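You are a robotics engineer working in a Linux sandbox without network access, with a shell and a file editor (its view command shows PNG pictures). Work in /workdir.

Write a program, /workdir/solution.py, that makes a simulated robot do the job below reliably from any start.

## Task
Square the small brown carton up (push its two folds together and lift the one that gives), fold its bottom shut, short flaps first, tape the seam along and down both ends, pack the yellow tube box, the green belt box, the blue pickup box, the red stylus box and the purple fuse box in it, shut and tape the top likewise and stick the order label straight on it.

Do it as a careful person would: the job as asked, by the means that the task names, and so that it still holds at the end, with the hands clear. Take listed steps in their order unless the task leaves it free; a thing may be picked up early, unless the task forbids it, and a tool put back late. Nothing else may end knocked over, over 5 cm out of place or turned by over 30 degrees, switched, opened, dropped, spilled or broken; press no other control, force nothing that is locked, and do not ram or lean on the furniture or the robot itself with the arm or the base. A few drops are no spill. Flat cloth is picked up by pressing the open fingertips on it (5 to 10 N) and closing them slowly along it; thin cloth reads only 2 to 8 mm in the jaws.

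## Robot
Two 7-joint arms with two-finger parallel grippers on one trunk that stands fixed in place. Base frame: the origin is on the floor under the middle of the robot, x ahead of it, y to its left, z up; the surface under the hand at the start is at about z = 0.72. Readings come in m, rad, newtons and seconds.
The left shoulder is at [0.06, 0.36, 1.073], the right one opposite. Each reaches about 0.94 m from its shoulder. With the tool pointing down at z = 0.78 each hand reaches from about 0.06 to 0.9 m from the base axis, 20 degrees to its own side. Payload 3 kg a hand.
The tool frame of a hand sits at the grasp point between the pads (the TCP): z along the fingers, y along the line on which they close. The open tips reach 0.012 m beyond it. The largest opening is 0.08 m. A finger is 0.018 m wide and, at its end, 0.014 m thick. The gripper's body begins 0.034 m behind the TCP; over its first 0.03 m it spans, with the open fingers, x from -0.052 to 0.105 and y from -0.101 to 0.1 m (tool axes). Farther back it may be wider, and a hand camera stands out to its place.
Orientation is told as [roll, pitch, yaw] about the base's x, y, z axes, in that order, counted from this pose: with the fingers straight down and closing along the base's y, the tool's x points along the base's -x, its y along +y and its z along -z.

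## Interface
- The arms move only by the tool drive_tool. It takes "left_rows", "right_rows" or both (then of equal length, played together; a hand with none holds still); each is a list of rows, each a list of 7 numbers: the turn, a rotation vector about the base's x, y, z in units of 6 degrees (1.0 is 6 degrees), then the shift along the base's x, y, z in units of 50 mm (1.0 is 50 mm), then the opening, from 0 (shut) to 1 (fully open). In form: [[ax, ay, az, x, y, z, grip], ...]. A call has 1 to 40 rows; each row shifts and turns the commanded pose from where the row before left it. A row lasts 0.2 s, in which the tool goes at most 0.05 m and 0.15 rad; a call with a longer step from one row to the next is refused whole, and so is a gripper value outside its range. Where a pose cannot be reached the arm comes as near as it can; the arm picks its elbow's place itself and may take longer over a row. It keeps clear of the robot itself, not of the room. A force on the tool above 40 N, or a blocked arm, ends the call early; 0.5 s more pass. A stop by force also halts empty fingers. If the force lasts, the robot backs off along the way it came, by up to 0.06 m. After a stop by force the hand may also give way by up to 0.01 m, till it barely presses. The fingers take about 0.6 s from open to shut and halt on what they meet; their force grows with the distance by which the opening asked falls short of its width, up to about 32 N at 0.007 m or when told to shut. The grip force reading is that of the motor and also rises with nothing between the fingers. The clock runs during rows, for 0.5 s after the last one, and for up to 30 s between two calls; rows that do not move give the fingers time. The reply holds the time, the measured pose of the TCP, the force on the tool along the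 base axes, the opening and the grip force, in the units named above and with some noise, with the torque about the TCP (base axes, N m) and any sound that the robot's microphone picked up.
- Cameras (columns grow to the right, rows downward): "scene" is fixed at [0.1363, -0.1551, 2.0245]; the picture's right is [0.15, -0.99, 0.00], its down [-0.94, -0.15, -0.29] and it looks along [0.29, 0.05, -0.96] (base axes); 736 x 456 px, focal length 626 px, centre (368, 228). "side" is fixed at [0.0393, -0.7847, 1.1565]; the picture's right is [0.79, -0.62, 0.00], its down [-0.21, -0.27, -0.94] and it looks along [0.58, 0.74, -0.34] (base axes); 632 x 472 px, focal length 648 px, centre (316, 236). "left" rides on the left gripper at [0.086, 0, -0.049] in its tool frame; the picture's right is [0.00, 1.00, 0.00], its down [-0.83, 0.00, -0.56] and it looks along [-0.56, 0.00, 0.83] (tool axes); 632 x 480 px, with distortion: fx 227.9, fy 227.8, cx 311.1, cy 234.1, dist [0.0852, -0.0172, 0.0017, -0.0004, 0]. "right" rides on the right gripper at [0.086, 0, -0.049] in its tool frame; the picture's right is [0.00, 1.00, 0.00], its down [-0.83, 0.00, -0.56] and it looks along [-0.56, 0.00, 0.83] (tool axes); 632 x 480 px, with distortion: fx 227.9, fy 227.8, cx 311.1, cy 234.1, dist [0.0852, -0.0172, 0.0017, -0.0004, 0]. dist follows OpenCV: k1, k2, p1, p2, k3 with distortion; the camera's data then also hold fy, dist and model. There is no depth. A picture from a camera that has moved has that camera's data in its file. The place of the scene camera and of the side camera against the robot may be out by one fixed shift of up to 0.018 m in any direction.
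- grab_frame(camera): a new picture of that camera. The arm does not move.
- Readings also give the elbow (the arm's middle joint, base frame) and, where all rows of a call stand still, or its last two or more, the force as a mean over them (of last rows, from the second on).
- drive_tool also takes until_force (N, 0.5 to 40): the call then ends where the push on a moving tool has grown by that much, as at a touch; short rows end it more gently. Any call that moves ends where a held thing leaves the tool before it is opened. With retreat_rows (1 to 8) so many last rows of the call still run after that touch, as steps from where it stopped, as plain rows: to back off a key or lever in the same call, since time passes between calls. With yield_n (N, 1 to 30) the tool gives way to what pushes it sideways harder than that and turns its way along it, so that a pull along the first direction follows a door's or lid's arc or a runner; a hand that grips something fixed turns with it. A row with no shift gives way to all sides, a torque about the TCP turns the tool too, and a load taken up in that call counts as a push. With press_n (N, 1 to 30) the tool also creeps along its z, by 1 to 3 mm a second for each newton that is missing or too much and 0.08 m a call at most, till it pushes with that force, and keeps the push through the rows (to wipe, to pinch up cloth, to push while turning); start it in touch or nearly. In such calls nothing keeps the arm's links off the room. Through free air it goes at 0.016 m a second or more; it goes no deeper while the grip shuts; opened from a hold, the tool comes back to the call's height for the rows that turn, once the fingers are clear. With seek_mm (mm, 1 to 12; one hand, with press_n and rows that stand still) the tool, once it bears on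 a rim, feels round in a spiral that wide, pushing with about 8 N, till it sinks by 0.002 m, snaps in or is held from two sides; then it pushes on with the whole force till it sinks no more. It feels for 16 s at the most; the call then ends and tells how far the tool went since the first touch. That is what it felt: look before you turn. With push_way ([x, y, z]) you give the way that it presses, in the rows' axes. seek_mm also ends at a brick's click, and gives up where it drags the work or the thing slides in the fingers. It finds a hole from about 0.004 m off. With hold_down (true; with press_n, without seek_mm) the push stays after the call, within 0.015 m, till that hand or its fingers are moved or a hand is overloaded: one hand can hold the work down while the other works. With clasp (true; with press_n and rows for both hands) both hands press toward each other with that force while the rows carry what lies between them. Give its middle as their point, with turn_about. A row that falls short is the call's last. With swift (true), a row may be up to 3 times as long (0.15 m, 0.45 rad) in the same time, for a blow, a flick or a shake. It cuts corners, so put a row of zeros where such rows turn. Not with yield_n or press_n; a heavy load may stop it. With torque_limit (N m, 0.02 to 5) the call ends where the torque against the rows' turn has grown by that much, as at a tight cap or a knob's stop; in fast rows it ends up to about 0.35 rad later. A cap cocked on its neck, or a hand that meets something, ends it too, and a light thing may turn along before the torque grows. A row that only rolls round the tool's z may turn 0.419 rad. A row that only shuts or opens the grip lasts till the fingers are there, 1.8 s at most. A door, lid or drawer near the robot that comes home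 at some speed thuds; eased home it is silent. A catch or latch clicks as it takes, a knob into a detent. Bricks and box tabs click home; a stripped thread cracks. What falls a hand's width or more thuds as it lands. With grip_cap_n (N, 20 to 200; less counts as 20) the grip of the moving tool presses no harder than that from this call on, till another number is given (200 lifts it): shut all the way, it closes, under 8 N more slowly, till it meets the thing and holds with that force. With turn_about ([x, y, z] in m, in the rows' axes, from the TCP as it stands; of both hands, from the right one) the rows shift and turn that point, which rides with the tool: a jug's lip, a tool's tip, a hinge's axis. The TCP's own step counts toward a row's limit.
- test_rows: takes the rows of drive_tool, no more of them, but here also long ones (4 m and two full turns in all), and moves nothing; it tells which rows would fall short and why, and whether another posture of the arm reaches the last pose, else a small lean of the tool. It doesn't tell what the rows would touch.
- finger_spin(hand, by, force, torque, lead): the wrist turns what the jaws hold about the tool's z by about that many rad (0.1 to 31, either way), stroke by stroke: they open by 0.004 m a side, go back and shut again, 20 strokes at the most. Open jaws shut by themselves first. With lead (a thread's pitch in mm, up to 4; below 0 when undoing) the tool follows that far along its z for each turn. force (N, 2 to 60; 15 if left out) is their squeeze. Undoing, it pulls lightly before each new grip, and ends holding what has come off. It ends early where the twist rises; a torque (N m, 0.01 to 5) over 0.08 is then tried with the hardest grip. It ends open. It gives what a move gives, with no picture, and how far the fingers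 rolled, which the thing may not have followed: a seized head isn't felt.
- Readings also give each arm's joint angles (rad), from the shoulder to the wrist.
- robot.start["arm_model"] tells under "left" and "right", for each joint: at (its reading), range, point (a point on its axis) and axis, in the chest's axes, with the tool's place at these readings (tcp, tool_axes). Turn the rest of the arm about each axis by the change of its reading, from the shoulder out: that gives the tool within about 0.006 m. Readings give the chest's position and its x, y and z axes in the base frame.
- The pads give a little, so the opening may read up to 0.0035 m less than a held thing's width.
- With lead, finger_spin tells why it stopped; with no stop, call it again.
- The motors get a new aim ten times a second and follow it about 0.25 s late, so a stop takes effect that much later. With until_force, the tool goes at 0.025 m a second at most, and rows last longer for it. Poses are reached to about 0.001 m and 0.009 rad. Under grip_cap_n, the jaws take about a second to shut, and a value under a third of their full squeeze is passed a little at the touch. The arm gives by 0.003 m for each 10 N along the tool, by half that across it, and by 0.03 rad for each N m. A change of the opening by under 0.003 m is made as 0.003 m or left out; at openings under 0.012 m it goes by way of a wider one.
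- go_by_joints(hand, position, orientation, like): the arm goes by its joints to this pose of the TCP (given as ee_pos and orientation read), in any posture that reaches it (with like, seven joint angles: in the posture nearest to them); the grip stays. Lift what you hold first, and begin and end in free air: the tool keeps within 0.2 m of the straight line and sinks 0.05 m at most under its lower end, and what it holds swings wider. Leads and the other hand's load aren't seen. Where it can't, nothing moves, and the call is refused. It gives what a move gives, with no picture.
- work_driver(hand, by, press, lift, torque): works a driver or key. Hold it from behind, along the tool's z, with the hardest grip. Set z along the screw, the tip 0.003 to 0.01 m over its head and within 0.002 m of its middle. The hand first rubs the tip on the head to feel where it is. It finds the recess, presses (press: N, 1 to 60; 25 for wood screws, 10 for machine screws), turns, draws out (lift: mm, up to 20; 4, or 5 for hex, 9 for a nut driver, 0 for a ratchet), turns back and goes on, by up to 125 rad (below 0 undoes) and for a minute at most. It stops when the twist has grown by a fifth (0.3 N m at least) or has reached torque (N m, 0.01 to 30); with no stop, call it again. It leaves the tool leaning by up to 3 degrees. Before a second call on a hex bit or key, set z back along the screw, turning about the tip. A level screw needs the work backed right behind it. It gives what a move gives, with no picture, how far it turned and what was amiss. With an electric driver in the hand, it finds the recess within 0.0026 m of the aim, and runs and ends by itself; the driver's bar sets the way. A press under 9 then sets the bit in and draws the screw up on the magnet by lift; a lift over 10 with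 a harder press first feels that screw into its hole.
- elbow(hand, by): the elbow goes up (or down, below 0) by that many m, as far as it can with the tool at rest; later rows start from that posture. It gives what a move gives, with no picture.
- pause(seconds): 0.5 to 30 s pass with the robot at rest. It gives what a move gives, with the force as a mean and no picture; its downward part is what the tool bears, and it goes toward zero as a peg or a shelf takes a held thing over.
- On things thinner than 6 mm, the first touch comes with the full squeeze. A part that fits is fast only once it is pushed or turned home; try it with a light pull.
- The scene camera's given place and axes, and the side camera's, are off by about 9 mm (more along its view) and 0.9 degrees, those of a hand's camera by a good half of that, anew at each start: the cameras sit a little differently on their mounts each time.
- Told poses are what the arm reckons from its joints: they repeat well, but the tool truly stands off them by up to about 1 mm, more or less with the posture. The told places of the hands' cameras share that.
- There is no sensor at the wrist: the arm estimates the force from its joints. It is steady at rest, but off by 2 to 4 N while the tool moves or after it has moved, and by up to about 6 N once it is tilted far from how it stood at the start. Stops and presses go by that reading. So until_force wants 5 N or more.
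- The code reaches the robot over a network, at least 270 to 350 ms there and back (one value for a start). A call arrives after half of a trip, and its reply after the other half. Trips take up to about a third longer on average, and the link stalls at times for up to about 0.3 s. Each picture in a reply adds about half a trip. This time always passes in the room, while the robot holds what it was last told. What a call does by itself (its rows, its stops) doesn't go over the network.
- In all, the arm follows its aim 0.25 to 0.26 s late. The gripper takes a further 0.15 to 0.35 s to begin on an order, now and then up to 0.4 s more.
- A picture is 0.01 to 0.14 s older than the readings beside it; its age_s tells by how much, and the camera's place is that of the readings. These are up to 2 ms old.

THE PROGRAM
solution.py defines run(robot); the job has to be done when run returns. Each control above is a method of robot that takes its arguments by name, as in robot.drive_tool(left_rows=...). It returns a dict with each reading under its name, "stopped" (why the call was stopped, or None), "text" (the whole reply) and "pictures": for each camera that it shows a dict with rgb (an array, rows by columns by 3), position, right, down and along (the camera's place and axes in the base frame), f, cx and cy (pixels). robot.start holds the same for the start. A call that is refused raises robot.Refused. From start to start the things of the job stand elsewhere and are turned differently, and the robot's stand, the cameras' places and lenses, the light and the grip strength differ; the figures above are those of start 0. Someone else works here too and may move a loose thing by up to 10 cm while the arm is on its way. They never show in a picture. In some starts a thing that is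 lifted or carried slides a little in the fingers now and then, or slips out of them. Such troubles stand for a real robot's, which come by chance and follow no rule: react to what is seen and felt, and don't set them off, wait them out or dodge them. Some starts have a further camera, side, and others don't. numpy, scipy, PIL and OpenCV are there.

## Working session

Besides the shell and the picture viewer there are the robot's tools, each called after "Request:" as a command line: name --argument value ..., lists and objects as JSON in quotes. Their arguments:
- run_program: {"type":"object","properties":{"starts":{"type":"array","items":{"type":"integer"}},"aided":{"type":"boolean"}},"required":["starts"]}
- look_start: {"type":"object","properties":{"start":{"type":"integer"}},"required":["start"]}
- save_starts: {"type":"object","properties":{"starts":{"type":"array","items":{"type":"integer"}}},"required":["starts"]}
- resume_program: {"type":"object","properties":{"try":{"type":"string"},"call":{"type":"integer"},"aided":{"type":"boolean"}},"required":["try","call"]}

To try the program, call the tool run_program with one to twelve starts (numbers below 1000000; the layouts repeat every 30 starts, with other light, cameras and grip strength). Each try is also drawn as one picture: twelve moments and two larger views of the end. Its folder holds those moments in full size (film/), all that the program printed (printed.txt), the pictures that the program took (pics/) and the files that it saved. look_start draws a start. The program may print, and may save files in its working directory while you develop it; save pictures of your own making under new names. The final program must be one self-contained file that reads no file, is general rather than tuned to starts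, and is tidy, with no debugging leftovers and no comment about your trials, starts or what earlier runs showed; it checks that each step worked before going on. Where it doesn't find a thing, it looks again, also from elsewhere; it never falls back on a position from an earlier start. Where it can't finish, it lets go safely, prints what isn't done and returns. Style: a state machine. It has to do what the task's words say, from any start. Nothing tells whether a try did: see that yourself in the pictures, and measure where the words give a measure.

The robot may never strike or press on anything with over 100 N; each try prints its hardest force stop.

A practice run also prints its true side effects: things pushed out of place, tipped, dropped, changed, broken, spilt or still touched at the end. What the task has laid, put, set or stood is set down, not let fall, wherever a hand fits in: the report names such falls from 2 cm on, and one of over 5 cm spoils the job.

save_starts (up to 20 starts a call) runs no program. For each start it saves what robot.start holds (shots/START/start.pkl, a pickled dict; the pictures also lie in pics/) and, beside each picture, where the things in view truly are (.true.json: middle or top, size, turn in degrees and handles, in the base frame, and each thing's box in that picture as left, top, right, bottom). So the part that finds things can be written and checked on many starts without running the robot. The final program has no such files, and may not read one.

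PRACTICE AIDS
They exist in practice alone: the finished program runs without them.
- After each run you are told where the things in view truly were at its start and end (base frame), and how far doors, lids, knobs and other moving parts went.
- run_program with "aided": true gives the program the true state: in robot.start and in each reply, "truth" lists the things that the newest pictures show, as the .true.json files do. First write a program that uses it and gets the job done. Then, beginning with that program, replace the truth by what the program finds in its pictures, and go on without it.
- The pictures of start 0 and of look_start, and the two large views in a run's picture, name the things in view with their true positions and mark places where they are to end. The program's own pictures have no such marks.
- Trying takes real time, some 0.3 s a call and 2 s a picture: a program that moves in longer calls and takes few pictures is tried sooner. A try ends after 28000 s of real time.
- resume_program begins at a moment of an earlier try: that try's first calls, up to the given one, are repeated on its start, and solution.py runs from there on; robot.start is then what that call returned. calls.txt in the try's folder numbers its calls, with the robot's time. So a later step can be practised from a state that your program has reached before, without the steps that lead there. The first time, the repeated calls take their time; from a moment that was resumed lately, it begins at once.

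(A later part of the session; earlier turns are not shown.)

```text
truly, parts that move: small brown carton left bottom flap turns from 90 (shut) to 0 (open) degrees: 0 at the start, 0 to 90 on the way, 89.7 at the end; small brown carton back bottom flap turns from 90 (shut) to 0 (open) degrees: 0 at the start, -1.5 to 90.3 on the way, 90 at the end; small brown carton back wall turns from 90 (shut) to 0 (open) degrees: 178 at the start, 88.8 to 178 on the way, 92.9 at the end; small brown carton right bottom flap turns from 90 (shut) to 0 (open) degrees: -0 at the start, -0 to 90.1 on the way, 89.7 at the end; small brown carton front bottom flap turns from 90 (shut) to 0 (open) degrees: 0 at the start, -1.1 to 90.4 on the way, 90.1 at the end; small brown carton left wall turns from 90 (shut) to 0 (open) degrees: 2 at the start, 2 to 91.3 on the way, 87.1 at the end; small brown carton back top flap turns from 90 (shut) to 0 (open) degrees: 0 at the start, -117.2 to 90.3 on the way, 90.3 at the end; small brown carton left top flap turns from 90 (shut) to 0 (open) degrees: 0 at the start, 0 to 90 on the way, 89.9 at the end
In 'pack': the fingers met something at the green belt box
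In 'pack': the fingers met something at the green belt box
In 'pack': the fingers met something at the green belt box
In 'pack': the fingers met something at the green belt box
In 'pack': the fingers met something at the green belt box
The carton is packed, taped and labelled.

start 4048: the program ran to its end; ended at 799 s after 334 calls; force stops 0; side effects: none; picture: runs/103_start4048/film.png
truly, at the start (base frame, m): small brown carton middle [0.635, -0.032, 0.732], turned -90.0 degrees; yellow tube box middle [0.785, 0.155, 0.747], turned -90.0 degrees; small brown carton inside top [0.598, -0.033, 0.801], turned -90.0 degrees; green belt box middle [0.863, 0.125, 0.736], turned -25.0 degrees; blue pickup box middle [0.507, 0.206, 0.747], turned 81.0 degrees; red stylus box middle [0.8, -0.042, 0.743], turned -170.0 degrees; purple fuse box middle [0.533, 0.119, 0.741], turned -109.0 degrees; order label middle [0.723, -0.358, 0.805], turned -90.0 degrees; small brown carton right bottom flap middle [0.561, -0.2, 0.734], turned to -0.0 degrees (shut 90.0, open 0.0); small brown carton right wall middle [0.635, -0.2, 0.734], turned to 2.0 degrees (shut 90.0, open 0.0); small brown carton back bottom flap middle [0.557, -0.167, 0.74], turned to 0.0 degrees (shut 90.0, open 0.0); small brown carton back wall middle [0.635, -0.167, 0.74], turned to 178.0 degrees (shut 90.0, open 0.0); small brown carton right top flap middle [0.709, -0.2, 0.734], turned to -0.0 degrees (shut 90.0, open 0.0); label feeder middle [0.761, -0.358, 0.767], turned -90.0 degrees; small brown carton back top flap middle [0.713, -0.167, 0.74], turned to 0.0 degrees (shut 90.0, open 0.0); packing job board middle [0.66, -0.15, 0.725], turned -90.0 degrees
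truly, at the end (base frame, m): small brown carton middle [0.606, -0.14, 0.775], turned -179.0 degrees; yellow tube box middle [0.65, -0.064, 0.754], turned 0.0 degrees; small brown carton inside top [0.605, -0.07, 0.738], turned -179.0 degrees; green belt box middle [0.649, -0.063, 0.782], turned -180.0 degrees; blue pickup box middle [0.543, -0.068, 0.754], turned 0.0 degrees; red stylus box middle [0.588, -0.084, 0.746], turned 89.0 degrees; purple fuse box middle [0.544, -0.068, 0.782], turned 180.0 degrees; order label middle [0.601, -0.034, 0.82], turned -89.0 degrees; small brown carton front top flap middle [0.605, -0.105, 0.818], turned to 90.3 degrees (shut 90.0, open 0.0); small brown carton back top flap middle [0.598, -0.036, 0.818], turned to 90.3 degrees (shut 90.0, open 0.0); small brown carton back wall middle [0.597, -0.001, 0.775], turned to 92.8 degrees (shut 90.0, open 0.0); small brown carton left top flap middle [0.669, -0.071, 0.814], turned to 89.9 degrees (shut 90.0, open 0.0); small brown carton right top flap middle [0.534, -0.07, 0.814], turned to 90.0 degrees (shut 90.0, open 0.0); small brown carton left wall middle [0.704, -0.069, 0.775], turned to 87.2 degrees (shut 90.0, open 0.0); small brown carton right wall middle [0.5, -0.072, 0.775], turned to 87.2 degrees (shut 90.0, open 0.0); packing job board middle [0.66, -0.15, 0.725], turned -90.0 degrees
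truly, parts that move: small brown carton right bottom flap turns from 90 (shut) to 0 (open) degrees: -0 at the start, -0 to 90 on the way, 89.7 at the end; small brown carton right wall turns from 90 (shut) to 0 (open) degrees: 2 at the start, 2 to 91.3 on the way, 87.2 at the end; small brown carton back bottom flap turns from 90 (shut) to 0 (open) degrees: 0 at the start, -1.5 to 90.3 on the way, 90 at the end; small brown carton back wall turns from 90 (shut) to 0 (open) degrees: 178 at the start, 88.7 to 178 on the way, 92.8 at the end; small brown carton right top flap turns from 90 (shut) to 0 (open) degrees: -0 at the start, -0 to 90.6 on the way, 90 at the end; small brown carton back top flap turns from 90 (shut) to 0 (open) degrees: 0 at the start, -100.4 to 90.3 on the way, 90.3 at the end; small brown carton left bottom flap turns from 90 (shut) to 0 (open) degrees: 0 at the start, 0 to 90 on the way, 89.7 at the end; small brown carton front bottom flap turns from 90 (shut) to 0 (open) degrees: 0 at the start, 0 to 90.4 on the way, 90 at the end
In 'pack': the fingers met something at the green belt box
In 'pack': there is no free place for the green belt box
In 'pack': a pose was out of reach
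The carton is packed, taped and labelled.
```

```bash
cd /workdir && ls -d runs/* | tail -14 && wc -l src/*.py && cat build.sh && cat tools/l.sh tools/s.sh
```

```text
runs/101_start2016
runs/102_start2016
runs/103_start4020
runs/103_start4021
runs/103_start4022
runs/103_start4023
runs/103_start4024
runs/103_start4025
runs/103_start4026
runs/103_start4027
runs/103_start4028
runs/103_start4029
runs/103_start4044
runs/103_start4048
   154 src/00_head.py
   219 src/10_arms.py
   133 src/20_things.py
   133 src/25_fit.py
   448 src/30_eyes.py
   127 src/40_grasps.py
   225 src/50_paths.py
   799 src/60_job.py
  2238 total
#!/bin/bash
# build.sh [dev hook files...] -> solution.py ; prog.py is always the plain program
cd /workdir; cat src/[0-6]*.py > dev/prog.py; cat dev/prog.py "$@" > solution.py; python3 -m py_compile solution.py
#!/bin/bash
# l.sh RUN from to : compact log lines
python3 - "$@" <<'P'
import sys,re,glob
d=glob.glob('/workdir/runs/'+sys.argv[1]+'*')[0]; a,b=int(sys.argv[2]),int(sys.argv[3]); w=int(sys.argv[4]) if len(sys.argv)>4 else 230
T=re.sub(r'\n  #\d+ ~',' |',open(d+'/log.txt').read()); n=0
for l in T.split('\n'):
    m=re.match(r'  #(\d+)',l)
    if m: n=int(m[1])
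    if a<=n<=b:
        l=re.sub(r' [a-z]{2,3}-?\d+(?= |$)',lambda m:m[0] if re.match(r' ([bf][bt]f|[lr][bt]f)',m[0]) and len(sys.argv)>5 else '',l); l=re.sub(r'[lr]e\[[^]]*\]\[[^]]*\] ?','',l); l=l.replace('0.','.').replace(' drive','').replace('  ',' ')
        print(l[:w])
P
#!/bin/bash
for d in /workdir/runs/$1*; do echo "== ${d##*/}"; grep -v '^  #' $d/log.txt | grep -v '\] assess' | cut -c1-${2:-130}; done
```

```bash
cd /workdir && cat src/60_job.py
```

```text
# ----------------------------------------------------------------------------------------- job

SQUARE_UP, FOLD_BOTTOM, TAPE_BOTTOM, PACK, FOLD_TOP, TAPE_TOP, STOW_GUN, STICK_LABEL = STEPS = (
    "square the carton up", "fold its bottom shut", "tape its bottom", "pack the boxes",
    "fold its top shut", "tape its top", "put the tape gun back", "stick the label on")
TRIES = {"assess": 60, "pack": 18, "clear": 6, "square": 6, "fold_short": 7, "fold_long": 7,
         "pin": 8, "inspect_flaps": 12, "tape": 9, "inspect_tape": 9, "stow_gun": 5}
OTHER_TRIES = 4


class Job:
    """The state machine: each state is a method that returns the name of the next one."""

    def __init__(self, robot):
        self.arms = Arms(robot)
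        self.eyes = Eyes(self.arms)
        self.board = self.carton = None
        self.boxes = dict.fromkeys(ITEMS)   # those still to be packed, as last seen
        self.done = set()
        self.strips = Counter()     # of tape, by the carton's posture
        self.inspected = set()      # the postures in which taping is over
        self.gun_home = None        # where the tape gun first lay
        self.gun_slide = None       # how far it has slid in the right hand, while that holds it
        self.box_origin = None      # where the left hand took the box that it holds
        self.visits = Counter()

    def run(self, state):
        """Go from state to state; after any trouble, let go and look at the carton anew."""
        while state != "finished":
            self.visits[state] += 1
            if self.visits[state] > TRIES.get(state, OTHER_TRIES):
                print(f"Giving up: '{state}' did not succeed.")
                break
            try:
                state = getattr(self, state)()
            except Trouble as trouble:
                print(f"In '{state}': {trouble}")
                self.withdraw()
                state = "assess" if self.carton else "survey"
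        missing = [step for step in STEPS if step not in self.done]
        if missing:
            self.withdraw()
            print("Not done: " + "; ".join(missing) + ".")
        else:
            print("The carton is packed, taped and labelled.")

    # Looking

    def survey(self):
        """Find the board, calibrate the hand cameras on it, and find the carton and the boxes."""
        arms, eyes = self.arms, self.eyes
        elsewhere = vec(0.04, 0, 0.03) * (self.visits["survey"] - 1)
        arms.travel(*(Pose(vec(0.44, y, 1.06) + elsewhere, downward(-X), OPEN)
                      for y in (0.14, -0.32)))
        views = eyes.look(*HANDS)
        board = eyes.find_board(views)
        if board is None:
            raise Trouble("the board is not in sight")
        middle = Carton("lying", *board.point(-0.02, 0.04, 0)[:2], 0, 88)
        arms.travel(lookout(middle, 1), lookout(middle, -1))
        views += eyes.look(*HANDS)
        arms.travel(Pose(board.point(-0.06, 0.25, 0.24), downward(-X), OPEN),
                    Pose(board.point(-0.09, -0.19, 0.25), downward(-X), OPEN))
        views += eyes.look(*HANDS)
        views, self.board, self.carton = eyes.calibrate(views, board)
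        for name in ITEMS:
            self.boxes[name] = eyes.find_box(views, name, self.board)
        return self.next_step()

    def assess(self):
        """Look at the carton from both sides and choose what to do with it."""
        sealed = TAPE_TOP in self.done
        for distance, up in ((0.15, 0.0), (0.22, 0.06), (0.14, 0.14)):
            self.arms.travel(*(lookout(self.carton, side, distance) + Z * up for side in (1, -1)))
            carton = self.eyes.find_carton(self.eyes.look(*HANDS), self.carton, self.board, sealed)
            if carton:
                self.carton = carton
                return self.next_step()
        raise Trouble("the carton is not in sight")

    def see_carton(self, views, flaps_known=False):
        """Measure the carton again in the middle of a step."""
        carton = self.eyes.find_carton(views, self.carton, self.board, flaps_known)
        if carton is None or carton.posture != self.carton.posture:
            raise Trouble("the carton does not stand as it should")
        self.carton = carton

    def next_step(self):
        """The state that the carton, as last seen, calls for."""
        carton = self.carton
        short, long = carton.flaps[:2], carton.flaps[2:]
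        if carton.posture == "lying":
            if self.crowded():
                return "clear"
            if abs(carton.skew) > SQUARE:
                return "square"
            self.done.add(SQUARE_UP)
            return "stand"
        if carton.posture == "on end":
            return "set_upright"
        upright = carton.posture == "upright"
        if min(long) > FOLDED:
            self.done.add(FOLD_TOP if upright else FOLD_BOTTOM)
            if carton.posture not in self.inspected:
                return "inspect_tape"
            if STOW_GUN not in self.done and self.visits["stow_gun"] < (5 if upright else 2):
                return "stow_gun"
            return "label" if upright else "tip_over"
        if upright and self.boxes:
            return "pack" if max(long) < -60 else "clear" if self.crowded() else "spread"
        if min(long) > 27:
            return "pin"
        return "fold_short" if min(short) < 50 else "fold_long"

    def withdraw(self):
        """Set down what the hands hold, let go and take both hands up."""
        raising = (functools.partial(self.raise_hand, hand) for hand in HANDS)
        for attempt in (self.return_gun, self.return_box, self.lower_loads, *raising):
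            try:
                attempt()
            except Trouble as trouble:
                print(f"While withdrawing: {trouble}")
        self.gun_slide = self.box_origin = None
        self.arms.settle(*HANDS)

    def lower_loads(self):
        """Lower each hand that still holds something till its load rests."""
        for hand in filter(self.arms.holds, HANDS):
            low = self.arms.aim[hand].at_height(BOARD_TOP + 0.02)
            self.arms.move(**{hand: [low.but(speed=GENTLE)]}, until_force=6)

    def raise_hand(self, hand):
        pose = self.arms.aim[hand].but(opening=min(OPEN, self.arms.width(hand) + 0.01))
        clear = pose + Z * 0.05 if pose.R[2, 2] < -0.85 else pose.back(0.05)
        rising = [clear.but(speed=SLOW), clear.at_height(1.06)] if pose.p[2] < 1.0 else []
        self.arms.move(**{hand: [pose.but(wait=0.2)] + rising}, grip_cap_n=FULL_GRIP)

    # Erecting

    def workplace(self, posture):
        """The carton at the place on the board where both arms get at it best."""
        x, y = self.board.p[:2]
        if posture == "upright":        # a low carton has to be farther from the leaflet
            ahead = np.interp(x, [0.46, 0.51], [-0.062, -0.055])
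            best = np.interp(x, [0.46, 0.51, 0.66], [-0.01, 0.03, -0.04])
        else:
            ahead = np.interp(x, [0.46, 0.51, 0.61], [-0.015, -0.022, -0.055])
            best = np.interp(x, [0.51, 0.66], [0.03, -0.04])
        left = np.clip(best - y, 0.02, 0.08)
        x, y, _ = self.board.point(ahead, left, 0)
        return Carton(posture, x, y, np.interp(x, [0.405, 0.44, 0.555, 0.605], [124, 121, 99, 89]))

    def square(self):
        """Open the flat carton into a tube."""
        arms, carton = self.arms, self.carton
        left, right = opening_paths(carton)
        arms.move(left[:3], right[:3])
        if carton.skew > 82:    # the arms give the more, the farther they reach
            arms.move(left[3:4], right[3:4])
            squeeze = (arms.force("left") - arms.force("right")) @ carton.left / 2
            left, right = opening_paths(carton, 25 / np.clip(squeeze, 14, 31))
        arms.move(left[3:], right[3:])
        left, right = bending_paths(carton, arms.aim["left"])
        arms.move(left[:5], right[:5])
        if arms.force("right")[2] < 4:
            raise Trouble("the carton has slid away under the hand")
        arms.move(left[5:], right[5:])
        shift = carton.left * WIDTH * (0.245 - sincos(carton.skew)[0] / 2)
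        self.carton = replace(carton, x=carton.x + shift[0], y=carton.y + shift[1], skew=5.0)
        return "assess"

    def pinch(self, path, hand="left"):
        """Follow a path with one hand and shut it on a flap."""
        self.arms.move(**{hand: path + [path[-1].but(opening=SHUT, wait=0.4)]})
        if not 0.0015 < self.arms.width(hand) < 0.006:
            raise Trouble("the flap is not between the fingers")

    def stand(self):
        """Take the lying carton by its upper bottom flap and stand it on its head."""
        carton, goal = self.carton, self.workplace("inverted")
        goal.yaw += 4       # folding the short flaps turns it back
        start, R = carton.middle, carton.R
        s, c = sincos(carton.skew)
        grasp = Pose(start + R @ vec(WIDTH / 2 * c + CARD / 2, -WIDTH / 2 * s, HEIGHT / 2 + 0.048),
                     frame(-R[:, 2], R[:, 1]), 0.048)
        over = Pose(grasp.p + vec(-0.07, 0, 0.1), rot(R[:, 1], 45) @ grasp.R, 0.048)
        self.arms.move([Pose(over.p + vec(0.05, 0.1, 0.06), downward(-X), 0.048)],
                       [lookout(goal, -1, 0.3)])
        self.arms.unwind("left", over + Z * 0.03, ELBOW_AHEAD)
        self.pinch([grasp.back(0.05), grasp.but(speed=0.08)])

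        def held(pitch, share, z, **how):
            Q = rot(Z, (goal.yaw - carton.yaw) * share) @ rot(R[:, 1], pitch)
            place = start + (goal.middle - start) * min(1, pitch / 90)
            return carried(grasp, start, vec(place[0], place[1], z), Q, **how)

        low = goal.middle[2]
        down = held(90, 1, low, speed=GENTLE)
        self.arms.move([held(0, 0, start[2] + 0.04, speed=SLOW), held(20, 0.05, 0.88),
                        held(45, 0.15, 0.89), held(70, 0.3, 0.88), held(90, 0.45, 0.868),
                        held(90, 1, 0.865), held(90, 1, low + 0.012, speed=SLOW), down,
                        down.but(opening=0.032, wait=0.2), (down + Z * 0.07).but(speed=0.15)])
        self.carton = replace(goal, skew=carton.skew)
        return "assess"

    def tip_over(self):
        """Tilt the taped carton away, pinch the flap that rises, and lay the carton on its end."""
        arms, carton, tilt = self.arms, self.carton, 27
        left, near = carton.left, carton.near
        foot = vec(carton.x, carton.y, BOARD_TOP)
        edge, Q = foot - near * 0.099, rot(left, tilt)

        def pressing(angle, press, **how):
            point = edge + rot(left, angle) @ (near * 0.028 - left * 0.01 + Z * (0.157 - press))
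            return tip(point, downward(-near), 0.048, x=-FINGER_EDGE, **how)

        grasp = Pose(edge + Q @ near * 0.196 + left * LONG_HINGE - near * 0.028 - Z * 0.011,
                     frame(-near, Z), 0.032)
        over = Pose(grasp.p + near * 0.06 + Z * 0.15, rot(left, 45) @ grasp.R, 0.032)
        arms.move([Pose(over.p + Z * 0.07 + left * 0.05, downward(azimuth(carton.yaw - 45))), over,
                   grasp.back(0.08) + Z * 0.03, grasp.back(0.08)],
                  [None, pressing(0, -0.12) - left * 0.1, pressing(0, -0.06)])
        arms.move(right=[pressing(0, -0.012, speed=0.08, wait=0.2)])
        arms.settle("right")
        arms.move(right=[pressing(0, 0.004, speed=GENTLE, wait=0.2)])
        arms.move(right=[pressing(angle, 0.004, speed=0.06)
                         for angle in (3, 6, 10, 15, 20, 24, tilt)])
        self.pinch([grasp.back(0.04).but(speed=0.15), grasp.but(speed=0.06)])
        goal = self.workplace("on end")
        start = edge + Q @ (foot + Z * 0.0785 - edge)
        end = goal.middle

        def held(angle, place, **how):
            share = (angle - tilt) / (90 - tilt)
            R = rot(Z, wrap(goal.yaw - carton.yaw) * share) @ rot(left, angle - tilt)
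            return carried(grasp, start, place, R, **how)

        down = held(90, end, speed=GENTLE)
        arms.move([None, None, held(tilt, start + Z * 0.02), held(60, end + Z * 0.055),
                   held(90, end + Z * 0.03), held(90, end + Z * 0.012), down,
                   down.but(opening=0.032, wait=0.2), down.back(0.06).but(speed=0.15)],
                  [pressing(tilt, 0) + Z * 0.05 - left * 0.02, lookout(carton, -1, 0.3)])
        x, y, _ = end - goal.near * 0.0335
        self.carton = replace(goal, x=x, y=y, skew=-carton.skew)
        return "set_upright"

    def set_upright(self):
        """Pinch a top flap of the carton that lies on its end and stand it on its bottom."""
        carton, goal = self.carton, self.workplace("upright")
        left, near = carton.left, carton.near
        start, end = carton.middle + near * 0.0335, goal.middle + Z * 0.0335
        grasp = Pose(start + near * 0.063 + left * LONG_HINGE + Z * 0.019,
                     rot(left, 10) @ frame(-near, Z), 0.048)

        def held(angle, place, **how):
            R = rot(Z, wrap(goal.yaw - carton.yaw) * angle / 90) @ rot(left, angle)
            return carried(grasp, start, place, R, **how)

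        self.pinch([carried(grasp.back(0.065), start, start + Z * 0.06, rot(left, 20),
                            opening=0.048), grasp.back(0.055), grasp.but(speed=0.08)])
        down = held(90, end, speed=GENTLE)
        self.arms.move([held(0, start + Z * 0.04), held(45, (start + end) / 2 + Z * 0.063),
                        held(90, end + Z * 0.055), held(90, end + Z * 0.012), down,
                        down.but(opening=0.024, wait=0.2), down.back(0.1).but(speed=0.15)])
        self.carton = replace(goal, skew=carton.skew)
        return "assess"

    # Flaps

    def fold_short(self):
        """Bend the short flaps in so far that they stay about level."""
        carton = self.carton
        peak, hold = (106, 3.0) if carton.posture == "upright" else (120, 1.0)
        side = 1 if carton.y > -0.1 or carton.x < 0.54 else -1
        worker, other = HANDS[::side]
        self.arms.move(**{other: [lookout(carton, -side, 0.28)]})
        for end, angle in ((-1, carton.flaps[1]), (1, carton.flaps[0])):
            if angle < 50:
                self.arms.move(**{worker: short_flap_path(carton, side, end, peak, hold)})
        self.carton = replace(carton, flaps=(62, 62) + carton.flaps[2:])
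        return "assess"

    def fold_long(self):
        """Fold the long flaps over the short ones, one hand always holding down what is shut."""
        arms, carton = self.arms, self.carton
        left, upright = carton.left, carton.posture == "upright"
        if upright:
            rising = sweeping_path(carton, -1, 58, lambda angle: np.interp(
                angle, [-70, -20, 30], [0.05, 0, -0.048]))
            shutting = [long_flap_push(carton, -1, angle, -0.048, 0.052) for angle in (72, 86)]
            shutting.append(long_flap_push(carton, -1, 90, -0.048, 0.052, -0.004, GENTLE))
            pinning = [seam_pin(carton, -25, 0.06) + left * 0.02, seam_pin(carton, -25, 0.04),
                       seam_pin(carton, -25, 0.004, speed=SLOW)]
< truncated lines 294-502 >
...and at both ends."""
        carton = self.carton
        poses = []
        for side in (1, -1):
            way = unit(carton.left * 0.6 - carton.near) * side
            poses.append(Pose(carton.point(0, 0, 0.14) + way * 0.15, downward(way), OPEN))
        self.arms.travel(*poses)
        views = self.eyes.look(*HANDS)
        self.see_carton(views)
        self.arms.travel(lookout(carton, 1), lookout(carton, -1))
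        if min(self.carton.flaps[2:]) > FOLDED:
            if self.eyes.taped(views, replace(self.carton, flaps=ALL_SHUT)):
                self.done.add(TAPE_TOP if carton.posture == "upright" else TAPE_BOTTOM)
            elif self.strips[carton.posture] < 3:
                print("The tape is not complete; laying another strip.")
                return "pin"
            self.inspected.add(carton.posture)
        return self.next_step()

    # Boxes

    def obstacles(self, but, carton=None):
        others = [box for name, box in self.boxes.items() if box and name != but]
        return furniture(self.board) + (carton or self.carton).panels() + others

    def in_the_way(self, box):
        """Whether a box lies where the carton or the hands around it have to go."""
        if self.carton.posture == "lying" and self.carton.skew > SQUARE:
            if min(clearance(pose, [box]) for pose in opening_paths(self.carton)[0]) < 0.001:
                return True
        edge = max(0.235, self.workplace("upright").y - self.board.p[1] + 0.15)
        return ((box.corners() - self.board.p) @ self.board.R[:, 1]).min() < edge

    def crowded(self):
        """Whether a box that is still to be packed is in the way, or may be."""
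        return any(box is None or self.in_the_way(box) for box in self.boxes.values())

    def search_box(self, name):
        """Look over the board, from one place after another, till a box is found."""
        for x, y in ((-0.06, 0.28), (0.05, 0.4), (-0.16, 0.4), (0.0, 0.1), (-0.12, -0.05)):
            self.arms.travel(Pose(self.board.point(x, y, 0.3), downward(-X), OPEN))
            box = self.eyes.find_box(self.eyes.look("left"), name, self.board)
            if box:
                self.boxes[name] = box
                return box
        raise Trouble(f"the {name} is not in sight")

    def hover(self, name, grips):
        """Go above a box with the best of some grips that the arm can take, and look at it again.

        Returns that grip, or None if there is none.
        """
        views = []
        for _ in range(3):
            box = self.boxes[name] or self.search_box(name)
            for grip in ranked(grips(box), box, self.obstacles(name))[:12]:
                pose = grip.pose(box)
                above = pose.back(0.09)
                path = [above.at_height(max(above.p[2], 0.95)), above]
                if self.arms.reaches("left", path + [pose]):
                    break
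            else:
                return None
            self.arms.move(path)
            self.arms.settle("left")
            views = views[-1:] + self.eyes.look("left")
            seen = self.eyes.find_box(views, name, self.board, box)
            self.boxes[name] = seen
            if (seen and np.abs(seen.corners() - box.corners()).max() < 0.012
                    and clearance(grip.pose(seen), self.obstacles(name)) > 0):
                return grip
            self.arms.move(path[:1])
        raise Trouble(f"the {name} is not where it was seen")

    def pick(self, name, grip):
        """Take the box under the left hand and lift it."""
        arms, box = self.arms, self.boxes[name]
        pose = grip.pose(box)
        arms.move([pose.back(0.03)])
        self.boxes[name] = None
        if arms.move([pose.but(speed=GENTLE)], until_force=8):
            raise Trouble(f"the fingers met something at the {name}")
        arms.move([pose.but(opening=SHUT, wait=0.4)], grip_cap_n=LIGHT_GRIP)
        if abs(arms.width("left") - grip.width(box)) > 0.006:
            raise Trouble(f"the {name} is not between the fingers")
        self.box_origin = Pose(pose.p, pose.R)
        arms.move([(self.box_origin + Z * 0.03).but(speed=SLOW), self.box_origin.at_height(0.93)])

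    def put(self, pose):
        """Set the box in the left hand down, and rise from it."""
        arms = self.arms
        arms.move([(pose + Z * 0.02).but(speed=0.15)])
        arms.move([pose.but(speed=GENTLE)], until_force=7)
        self.box_origin = None
        free = arms.aim["left"].but(opening=arms.width("left") + 0.01)
        arms.move([free.but(wait=0.2), free.back(0.03).but(speed=SLOW),
                   free.back(0.03).at_height(0.96)], grip_cap_n=FULL_GRIP)

    def return_box(self):
        """Set the box in the left hand down where it was taken, if there is one."""
        if self.box_origin and self.arms.holds("left"):
            self.arms.move([self.arms.aim["left"].at_height(0.94), self.box_origin.at_height(0.94)])
            self.put(self.box_origin)

    def parking(self, name, box, grip):
        """Free places beside the work for a held box, as it would lie there, the best first."""
        later = replace(self.workplace("upright"), flaps=(0, 0, -80, -80))
        obstacles = self.obstacles(name) + later.panels()
        level, item = replace(grip, roll=0.0, yaw=0.0), ITEMS[name]
        places = []
        for x, y, yaw in itertools.product(np.linspace(-0.11, 0.115, 6), (0.3, 0.34, 0.46, 0.52),
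                                           (0, -90, 180)):
            floor = self.board.point(x, y, 0 if y < BOARD_SIZE[1] / 2 else TABLE_TOP - BOARD_TOP)
            spot = resting(floor, rot(Z, yaw - 90 * grip.quarter_turns + 180) @ turn(grip.lean),
                           box.size)
            gap = min(block.distance(spot.p) for block in obstacles[2:]) - max(box.size) / 2
            if gap < 0.012 or self.in_the_way(spot):
                continue
            cost = effort(level.pose(spot), obstacles)
            later_grips = packing_grips(spot, item) if item.lies_flat(box) else [level]
            if cost is not None and ranked(later_grips, spot, obstacles):
                places.append((cost + np.linalg.norm(spot.p - box.p) - min(gap, 0.035) * 40, spot))
        return [(spot, level.pose(spot)) for _, spot in sorted(places, key=FIRST)]

    def draw_box(self, name):
        """Draw a box that the hand cannot take nearer, with the fingertips on its top."""
        arms, box = self.arms, self.boxes[name]
        way = azimuth(bearing(LEFT_SHOULDER - box.p))
        top = box.point(0, 0, box.size[2] / 2) - way * 0.005
        for lean, swing in itertools.product((25, 40, 55), (0, -25, 25)):
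            touch = tip(top, downward(rot(Z, swing) @ -way, -lean), SHUT, x=-FINGER_EDGE)
            path = [touch + Z * 0.12 + way * 0.04, touch + Z * 0.015]
            if (all(effort(pose, self.obstacles(name)) for pose in (touch, touch + way * 0.035))
                    and arms.reaches("left", path + [touch - Z * 0.006])):
                break
        else:
            raise Trouble(f"there is no way to take the {name}")
        arms.move(path)
        self.boxes[name] = None
        arms.move([(touch - Z * 0.006).but(speed=0.01)], until_force=6)
        pressed = arms.aim["left"].but(opening=SHUT, speed=GENTLE) - Z * 0.002
        arms.move([pressed, pressed + way * 0.035, pressed + way * 0.035 + Z * 0.01,
                   path[0] + way * 0.05])

    def shift_box(self, name, grip):
        """Move the box under the hand to a place where it is out of the way and easy to take."""
        if grip is None:
            return self.draw_box(name)
        taking = grip.pose(self.boxes[name])
        for spot, pose in self.parking(name, self.boxes[name], grip):
            path = [taking, taking.at_height(0.93), pose.at_height(0.93), pose]
            if self.arms.reaches("left", path):
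                break
        else:
            raise Trouble(f"there is no free place for the {name}")
        self.pick(name, grip)
        pose = (pose + Z * 0.001).but(opening=None)
        self.arms.move([pose.at_height(0.93)])
        self.put(pose)
        self.boxes[name] = None if any(grip.lean) else spot

    def clear(self):
        """Move the boxes out of the space that the work needs."""
        self.arms.move(right=[lookout(self.carton, -1, 0.3).but(R=downward(-X))])
        for name, box in list(self.boxes.items()):
            if self.in_the_way(box or self.search_box(name)):
                self.shift_box(name, self.hover(name, moving_grips))
        return "assess"

    def pack(self):
        """Put the next box in its place in the carton."""
        arms = self.arms
        name = next(iter(self.boxes))
        item = ITEMS[name]
        if np.linalg.norm(arms.aim["right"].p - lookout(self.carton, -1, 0.25).p) > 0.03:
            arms.move(right=[lookout(self.carton, -1, 0.25)])
        if self.boxes[name] is None and self.lies_inside(name):     # it slipped into the carton
            return self.count_packed(name)
        grip = self.hover(name, lambda box: (
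            packing_grips if item.lies_flat(box) else turning_grips)(box, item))
        if grip is None or any(grip.lean):
            grip = grip or self.hover(name, moving_grips)
            box = self.boxes[name]
            if grip is None and min(part.distance(box.p) for part in self.carton.panels()) < 0.08:
                return "raise_flaps"
            self.shift_box(name, grip)
            return "pack"

        def place(carton):
            reach = packing_reach(item)
            z = BOARD_TOP + 2 * CARD + item.base + item.size[2] + 0.001 - grip.depth + FINGER_TIP
            pose = Pose(carton.point(item.left, reach), downward(carton.near * -np.sign(reach)))
            return pose.at_height(max(z, carton.rim - 0.031))

        self.pick(name, grip)
        arms.move([place(self.carton).at_height(0.94)])
        arms.settle("left")
        self.see_carton(self.eyes.look(*HANDS), flaps_known=True)
        self.put(place(self.carton))
        arms.settle("left")
        if not (self.eyes.shows_inside(self.eyes.look("left"), self.carton, name)
                or self.lies_inside(name)):
            raise Trouble(f"the {name} is not in the carton")
        return self.count_packed(name)

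    def lies_inside(self, name):
        """Look into the carton for a box, from the near end and from the side."""
        for way in (self.carton.near, self.carton.left):
            self.arms.travel(Pose(self.carton.point(0, 0, 0.16) - way * 0.05, downward(way), OPEN))
            if self.eyes.shows_inside(self.eyes.look("left"), self.carton, name):
                return True
        return False

    def count_packed(self, name):
        del self.boxes[name]
        if self.boxes:
            return "pack"
        self.done.add(PACK)
        return "assess"

    # Label

    def label(self):
        """Lay the label beside the seam with the right hand, and pin its free end with the left."""
        arms, carton = self.arms, self.carton
        left, near = carton.left, carton.near
        for x, z, camera_side in ((-0.02, 0.24, -Y), (0.03, 0.2, -X)):
            arms.travel(right=Pose(self.board.point(x, -0.208, z), downward(camera_side), OPEN))
            label = self.eyes.find_label(self.eyes.look("right"), self.board)
            if label:
                break
        else:
            return "press_label"        # it has left the feeder, so it may lie on the carton
        middle, way = carton.point(0.036, 0, 0.002), azimuth(min(carton.yaw - 45, 72))
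        pin = tip(middle - near * 0.028, downward(way, 35), SHUT, x=FINGER_EDGE)
        arms.travel(pin + way * 0.12 + Z * 0.12, elbow_swing=1.0)
        grasp = tip(label.point(-0.033, 0, 0.001), label.R @ rot(Y, 50) @ frame(X, -Y), 0.032)
        shut = grasp.but(opening=SHUT, speed=0.01)
        arms.move(right=[grasp.back(0.06) + Z * 0.05, grasp.back(0.03).but(speed=SLOW),
                         grasp.but(speed=0.05, wait=0.2)])
        peeling = ((0, 0), (0.005, 0.01), (0.0055, 0.013), (0.006, 0.016), (0.007, 0.019),
                   (0.008, 0.026))      # with a rest at each place, as glue lets go slowly
        arms.move(right=[(shut + vec(x, 0, z)).but(wait=0.4) for x, z in peeling])
        s, c = sincos(50)
        R = frame(-near * c - Z * s, -left)

        def laying(angle, up=0.0, **how):
            sine, cosine = sincos(angle)
            return tip(middle - near * 0.045 + 0.06 * (near * cosine + Z * sine)
                       + 0.019 * (near * c + Z * s) + Z * up, R, **how)

        arms.move([None, None, None, pin + way * 0.07 + Z * 0.07],
                  [(shut + vec(0.01, 0, 0.035)).but(speed=0.06),
                   (shut + vec(-0.05, 0, 0.12)).but(speed=0.15),
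                   laying(55, 0.05), laying(55, 0.008)])
        laid = laying(2, speed=0.06, wait=0.2)
        arms.move([None] * 5 + [(pin + way * 0.005 + Z * 0.012).but(speed=SLOW, wait=0.2),
                                (pin - Z * 0.004).but(speed=GENTLE, wait=0.2)],
                  [laying(angle, speed=0.06) for angle in (55, 40, 25, 12)] + [laid])
        free = laid.but(opening=0.01, speed=0.02, wait=0.4)
        arms.move(right=[free] + [free + near * d + Z * 0.002 for d in (0.006, 0.012, 0.025)]
                  + [(free + near * 0.04 + Z * 0.02).but(speed=0.06, wait=0),
                     (free + near * 0.04 + Z * 0.15 - left * 0.2).but(speed=FAST, wait=0)])
        arms.move([(pin + Z * 0.025).but(speed=SLOW), pin + Z * 0.08])
        return "press_label"

    def see_label(self):
        """The label where it lies on the carton."""
        for distance, up in ((0.15, 0.0), (0.13, 0.05), (0.2, 0.0)):
            self.arms.travel(*(lookout(self.carton, side, distance) + Z * up for side in (1, -1)))
            views = self.eyes.look(*HANDS)
            self.see_carton(views, flaps_known=True)
            label = self.eyes.find_laid_label(views, self.carton)
            if label:
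                return label
        raise Trouble("the label is not on the carton")

    def press_label(self):
        """Press the label on at three spots along its middle."""
        label, path = self.see_label(), []
        for along in (-0.03, 0.0, 0.03):
            press = tip(label.point(along, 0, -0.001), downward(self.carton.left), SHUT)
            path += [press + Z * 0.02, (press + Z * 0.008).but(speed=SLOW),
                     (press - Z * 0.003).but(speed=0.012, wait=0.4),
                     (press + Z * 0.02).but(speed=SLOW)]
        self.arms.move(right=[lookout(self.carton, -1, 0.25)])
        self.arms.move([path[0] + Z * 0.04, *path, path[-1] + Z * 0.08])
        return "inspect_label"

    def inspect_label(self):
        """See that the label lies on the carton, in line with its edges."""
        if abs(wrap(bearing(self.see_label().R[:, 0]) - self.carton.yaw, 90)) < 8:
            self.done.add(STICK_LABEL)
        return "finished"


def run(robot):
    Job(robot).run("survey")
```

```bash
cd /workdir && tools/s.sh 103_start4026 150 | tail -40; cat runs/103_start4026/printed.txt | tail -20
```

```text
  see find_gun [0.97, 0.96] 0s ([688.6, -519.5, 774.0], [-0.0, 0.0, 0.2])
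  see find_gun_sli [1.0] 0s [0.8, -0.0, -0.6]
[10] inspect_tape t=210 inverted 0.598 -0.109 y88.4 s2 [90 90 90 90]
  see find_carton [0.65] 1s ('inverted', 'inverted', [0.1, -0.6], [-0.0, 0.8], [90, 90, 90, 90], [90, 90, 90, 90])
  see taped [0.43, 0.44, 0.41, 0.38, 0.08, 0.09, 0.08, 0.08, 0.26, 0.22, 0.26, 0.23] 0s True
[11] stow_gun t=221 inverted 0.599 -0.112 y89.0 s4 [90 90 90 90]
  see find_gun [0.97, 0.97] 0s ([686.0, -518.6, 774.0], [-0.0, 0.0, 0.3])
[12] tip_over t=224 inverted 0.599 -0.112 y89.0 s4 [90 90 90 90]
[13] set_upright t=250 on end 0.637 -0.120 y89.3 s-4 [0 0 0 0]
  see find_carton [0.83] 1s ('upright', 'upright', [1.1, 0.3], [0.5, 0.4], [1, 1, 3, -1], [0, 0, 0, 0])
[15] spread t=265 upright 0.610 -0.121 y89.5 s-2 [ 1  1  3 -1]
  see find_carton [0.87] 1s ('upright', 'upright', [0.5, -0.4], [0.6, -0.2], [1, 1, -84, -82], [0, 0, -82, -82])
[17] pack t=281 upright 0.609 -0.121 y89.6 s-3 [  1   1 -84 -82]
  see find_box [1.0] 0s ('yellow', [92.0, 10.9, 73.7], 'yaw-65', 'tilt0', 'h0.034', [-0.7, 1.5, 0.0], 114.0, 0)
  TROUBLE there is no way to take the yellow tube box
  see find_carton [0.87] 1s ('upright', 'upright', [0.2, 0.1], [0.5, -0.3], [1, 0, -84, -83], [0, 0, -82, -82])
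[19] pack t=298 upright 0.609 -0.121 y89.5 s-3 [  1   0 -84 -83]
  TROUBLE there is no way to take the yellow tube box
  see find_carton [0.87] 1s ('upright', 'upright', [0.1, -0.1], [0.5, -0.3], [1, 0, -84, -83], [0, 0, -82, -82])
[21] pack t=306 upright 0.609 -0.121 y89.5 s-3 [  1   0 -84 -83]
  TROUBLE there is no way to take the yellow tube box
  see find_carton [0.87] 1s ('upright', 'upright', [0.6, -0.2], [0.5, -0.3], [1, 1, -84, -82], [0, 0, -82, -82])
[23] pack t=316 upright 0.609 -0.121 y89.5 s-3 [  1   1 -84 -82]
  TROUBLE there is no way to take the yellow tube box
  see find_carton [0.87] 1s ('upright', 'upright', [0.2, 0.2], [0.5, -0.4], [1, 0, -84, -83], [0, 0, -82, -82])
[25] pack t=326 upright 0.609 -0.121 y89.5 s-3 [  1   0 -84 -83]
  TROUBLE there is no way to take the yellow tube box
  see find_carton [0.87] 1s ('upright', 'upright', [0.4, 0.0], [0.6, -0.4], [1, 1, -84, -83], [0, 0, -82, -82])
[27] pack t=334 upright 0.609 -0.121 y89.6 s-3 [  1   1 -84 -83]
  TROUBLE there is no way to take the yellow tube box
  see find_carton [0.87] 1s ('upright', 'upright', [0.5, -0.0], [0.6, -0.2], [1, 1, -84, -83], [0, 0, -82, -82])
[29] pack t=344 upright 0.609 -0.121 y89.6 s-3 [  1   1 -84 -83]
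  TROUBLE there is no way to take the yellow tube box
  see find_carton [0.87] 1s ('upright', 'upright', [0.5, -0.0], [0.6, -0.3], [1, 0, -84, -83], [0, 0, -82, -82])
[31] pack t=353 upright 0.609 -0.121 y89.6 s-3 [  1   0 -84 -83]
  TROUBLE there is no way to take the yellow tube box
  see find_carton [0.88] 1s ('upright', 'upright', [-0.0, 0.0], [0.6, -0.1], [1, 0, -84, -83], [0, 0, -82, -82])
[33] pack t=361 upright 0.609 -0.121 y89.6 s-3 [  1   0 -84 -83]
  TROUBLE there is no way to take the yellow tube box
END t=365 grip 24.7
In 'pack': there is no way to take the yellow tube box
In 'pack': there is no way to take the yellow tube box
In 'pack': there is no way to take the yellow tube box
In 'pack': there is no way to take the yellow tube box
In 'pack': there is no way to take the yellow tube box
In 'pack': there is no way to take the yellow tube box
In 'pack': there is no way to take the yellow tube box
In 'pack': there is no way to take the yellow tube box
stop at pack there is no way to take the yellow tube box
```

```bash
cd /workdir && cat src/40_grasps.py
```

```text
# -------------------------------------------------------------------------------------- grasps

LEFT_SHOULDER = vec(0.06, 0.36, 1.073)
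SPARE_OPENING = 0.018


def surface_points(middle, size, spacing=0.012):
    """Points all over a block that lies along the axes."""
    grids = [np.linspace(-s / 2, s / 2, max(2, int(s / spacing) + 1)) for s in size]
    points = np.array(list(itertools.product(*grids)))
    return points[np.isclose(np.abs(points), np.divide(size, 2)).any(axis=1)] + middle


HAND_POINTS = np.vstack([
    surface_points((0, 0, -0.05), (0.042, 0.204, 0.032)),
    surface_points((0, 0, -0.1), (0.06, 0.204, 0.068), 0.02),
    surface_points((-0.041, 0, -0.062), (0.022, 0.04, 0.048)),
    surface_points((0.093, 0, -0.06), (0.036, 0.036, 0.036)),
    surface_points((0, 0, -0.2), (0.1, 0.1, 0.14), 0.03)])
FINGER_POINTS = np.vstack([surface_points((0, 0.007, 0), (0.018, 0.014, 0.024), 0.007),
                           surface_points((0, 0.0135, -0.023), (0.018, 0.027, 0.022), 0.009)])


def clearance(pose, obstacles):
    """How far the hand stays from the obstacles, at a pose and on its way there and away."""
    finger = FINGER_POINTS + Y * pose.opening / 2
    points = np.vstack([HAND_POINTS, finger, finger * vec(1, -1, 1)]) @ pose.R.T
    places = (pose, pose.back(0.025), pose.back(0.06), pose + Z * 0.03)
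    points = np.vstack([points + place.p for place in places])
    return min(block.distance(points).min() for block in obstacles)


def stretch(pose):
    """How far from the shoulder the left wrist has to be for a pose."""
    wrist = pose.back(0.207).p - LEFT_SHOULDER
    along = wrist @ pose.R[:, 2]
    return math.hypot(along, np.linalg.norm(wrist - along * pose.R[:, 2]) - 0.088)


def effort(pose, obstacles):
    """How awkward a pose is for the left hand, or None if it cannot be taken."""
    twist = abs(heading("left", pose.R) + 60 - bearing(pose.p - LEFT_SHOULDER))
    if twist > 150 or max(stretch(pose), stretch(pose + Z * 0.1)) > 0.705:
        return None
    room = clearance(pose, obstacles)
    if room < 0.002:
        return None
    return twist / 180 + max(0, stretch(pose) - 0.66) * 20 + max(0, 0.008 - room) * 200


@dataclass
class Grip:
    """A way to hold a box, told in the box's own axes so that it holds wherever the box is.

    With a roll or a yaw the jaws meet the box askew and straighten it as they shut. A box that
    lies on the wrong face is set down leaning, so that it falls on the right one.
    """
    quarter_turns: int
    depth: float
    offset: float = 0.0     # of the fingers from the box's middle, toward the camera
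    pitch: float = 0.0
    roll: float = 0.0
    yaw: float = 0.0
    lean: tuple = (0.0, 0.0, 0.0)       # a rotation vector

    def width(self, box):
        return box.size[1 - self.quarter_turns % 2]

    def oddness(self):
        return (abs(self.offset) * 20 - self.depth * 120 + abs(self.pitch) / 40
                + abs(self.roll) / 12 + abs(self.yaw) / 15)

    def pose(self, box):
        width, (s, c) = self.width(box), sincos(abs(self.yaw))
        depth = self.depth + width / 2 * sincos(abs(self.roll))[0]
        R = box.R @ downward(azimuth(90 * self.quarter_turns + self.yaw))
        point = box.point(0, 0, box.size[2] / 2 - depth) + R[:, 0] * self.offset
        R = R @ rot(Y, self.pitch) @ rot(X, self.roll)
        return tip(point, R, (width + 2 * FINGER_EDGE * s) / c + SPARE_OPENING)


def packing_reach(item):
    """Where along the seam the hand goes for an item, clear of both standing short flaps."""
    return math.copysign(np.clip(abs(item.near), 0.017, 0.043), item.near)


def packing_grips(box, item):
    """The grips with which a box can go straight into its place."""
    depth = 0.012 if item.base else 0.007 + (item.size[2] - 0.026) / 2
    offset = abs(item.near) - abs(packing_reach(item))
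    grips = [Grip(k, depth, offset) for k in range(4)]
    return [grip for grip in grips if abs(grip.width(box) - item.size[1]) < 0.002]


def turning_grips(box, item):
    """The grips with which a box can be tipped over on to the face on which it is packed."""
    short = int(np.argmin(np.abs(box.size[:2] - item.size[2])))
    lean = (Y, X)[short] * (math.atan2(box.size[short], box.size[2]) + 0.22)
    floor = [Block(-Z, np.eye(3), vec(2, 2, 2))]
    grips = [Grip(k, depth, pitch=pitch, lean=tuple(lean * way)) for k, depth, pitch, way
             in itertools.product(range(4), (0.014, 0.009), (0, -18, 18, -35, 35), (1, -1))]
    return [grip for grip in grips if grip.pose(box).opening <= OPEN and clearance(
        grip.pose(resting(np.zeros(3), turn(grip.lean), box.size)), floor) > 0.003]


def resting(point, R, size):
    """A box with these axes that stands on a level floor, with its middle over a point of it."""
    return Block(point + Z * (np.abs(R[2]) @ size / 2), R, size)


def moving_grips(box):
    """All grips with which a box can be put somewhere else."""
    grips = [Grip(k, depth, end * (box.size[k % 2] / 2 - 0.014), pitch, roll, yaw)
             for k, depth, end, pitch, roll, yaw in itertools.product(
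                 range(4), (0.014, 0.009), (0, -1, 1), (0, -18, 18, -35, 35, -50, 50),
                 range(-30, 31, 10), (0, -13, 13))]
    return [grip for grip in grips if grip.pose(box).opening <= OPEN]


def ranked(grips, box, obstacles):
    """The best grips that the left hand can take, the easiest first."""
    near = [block for block in obstacles if block.distance(box.p) < 0.25]
    costs = ((effort(grip.pose(box), near), grip) for grip in sorted(grips, key=Grip.oddness))
    costs = ((cost + grip.oddness(), grip) for cost, grip in costs if cost is not None)
    return [grip for _, grip in sorted(itertools.islice(costs, 40), key=FIRST)]
```

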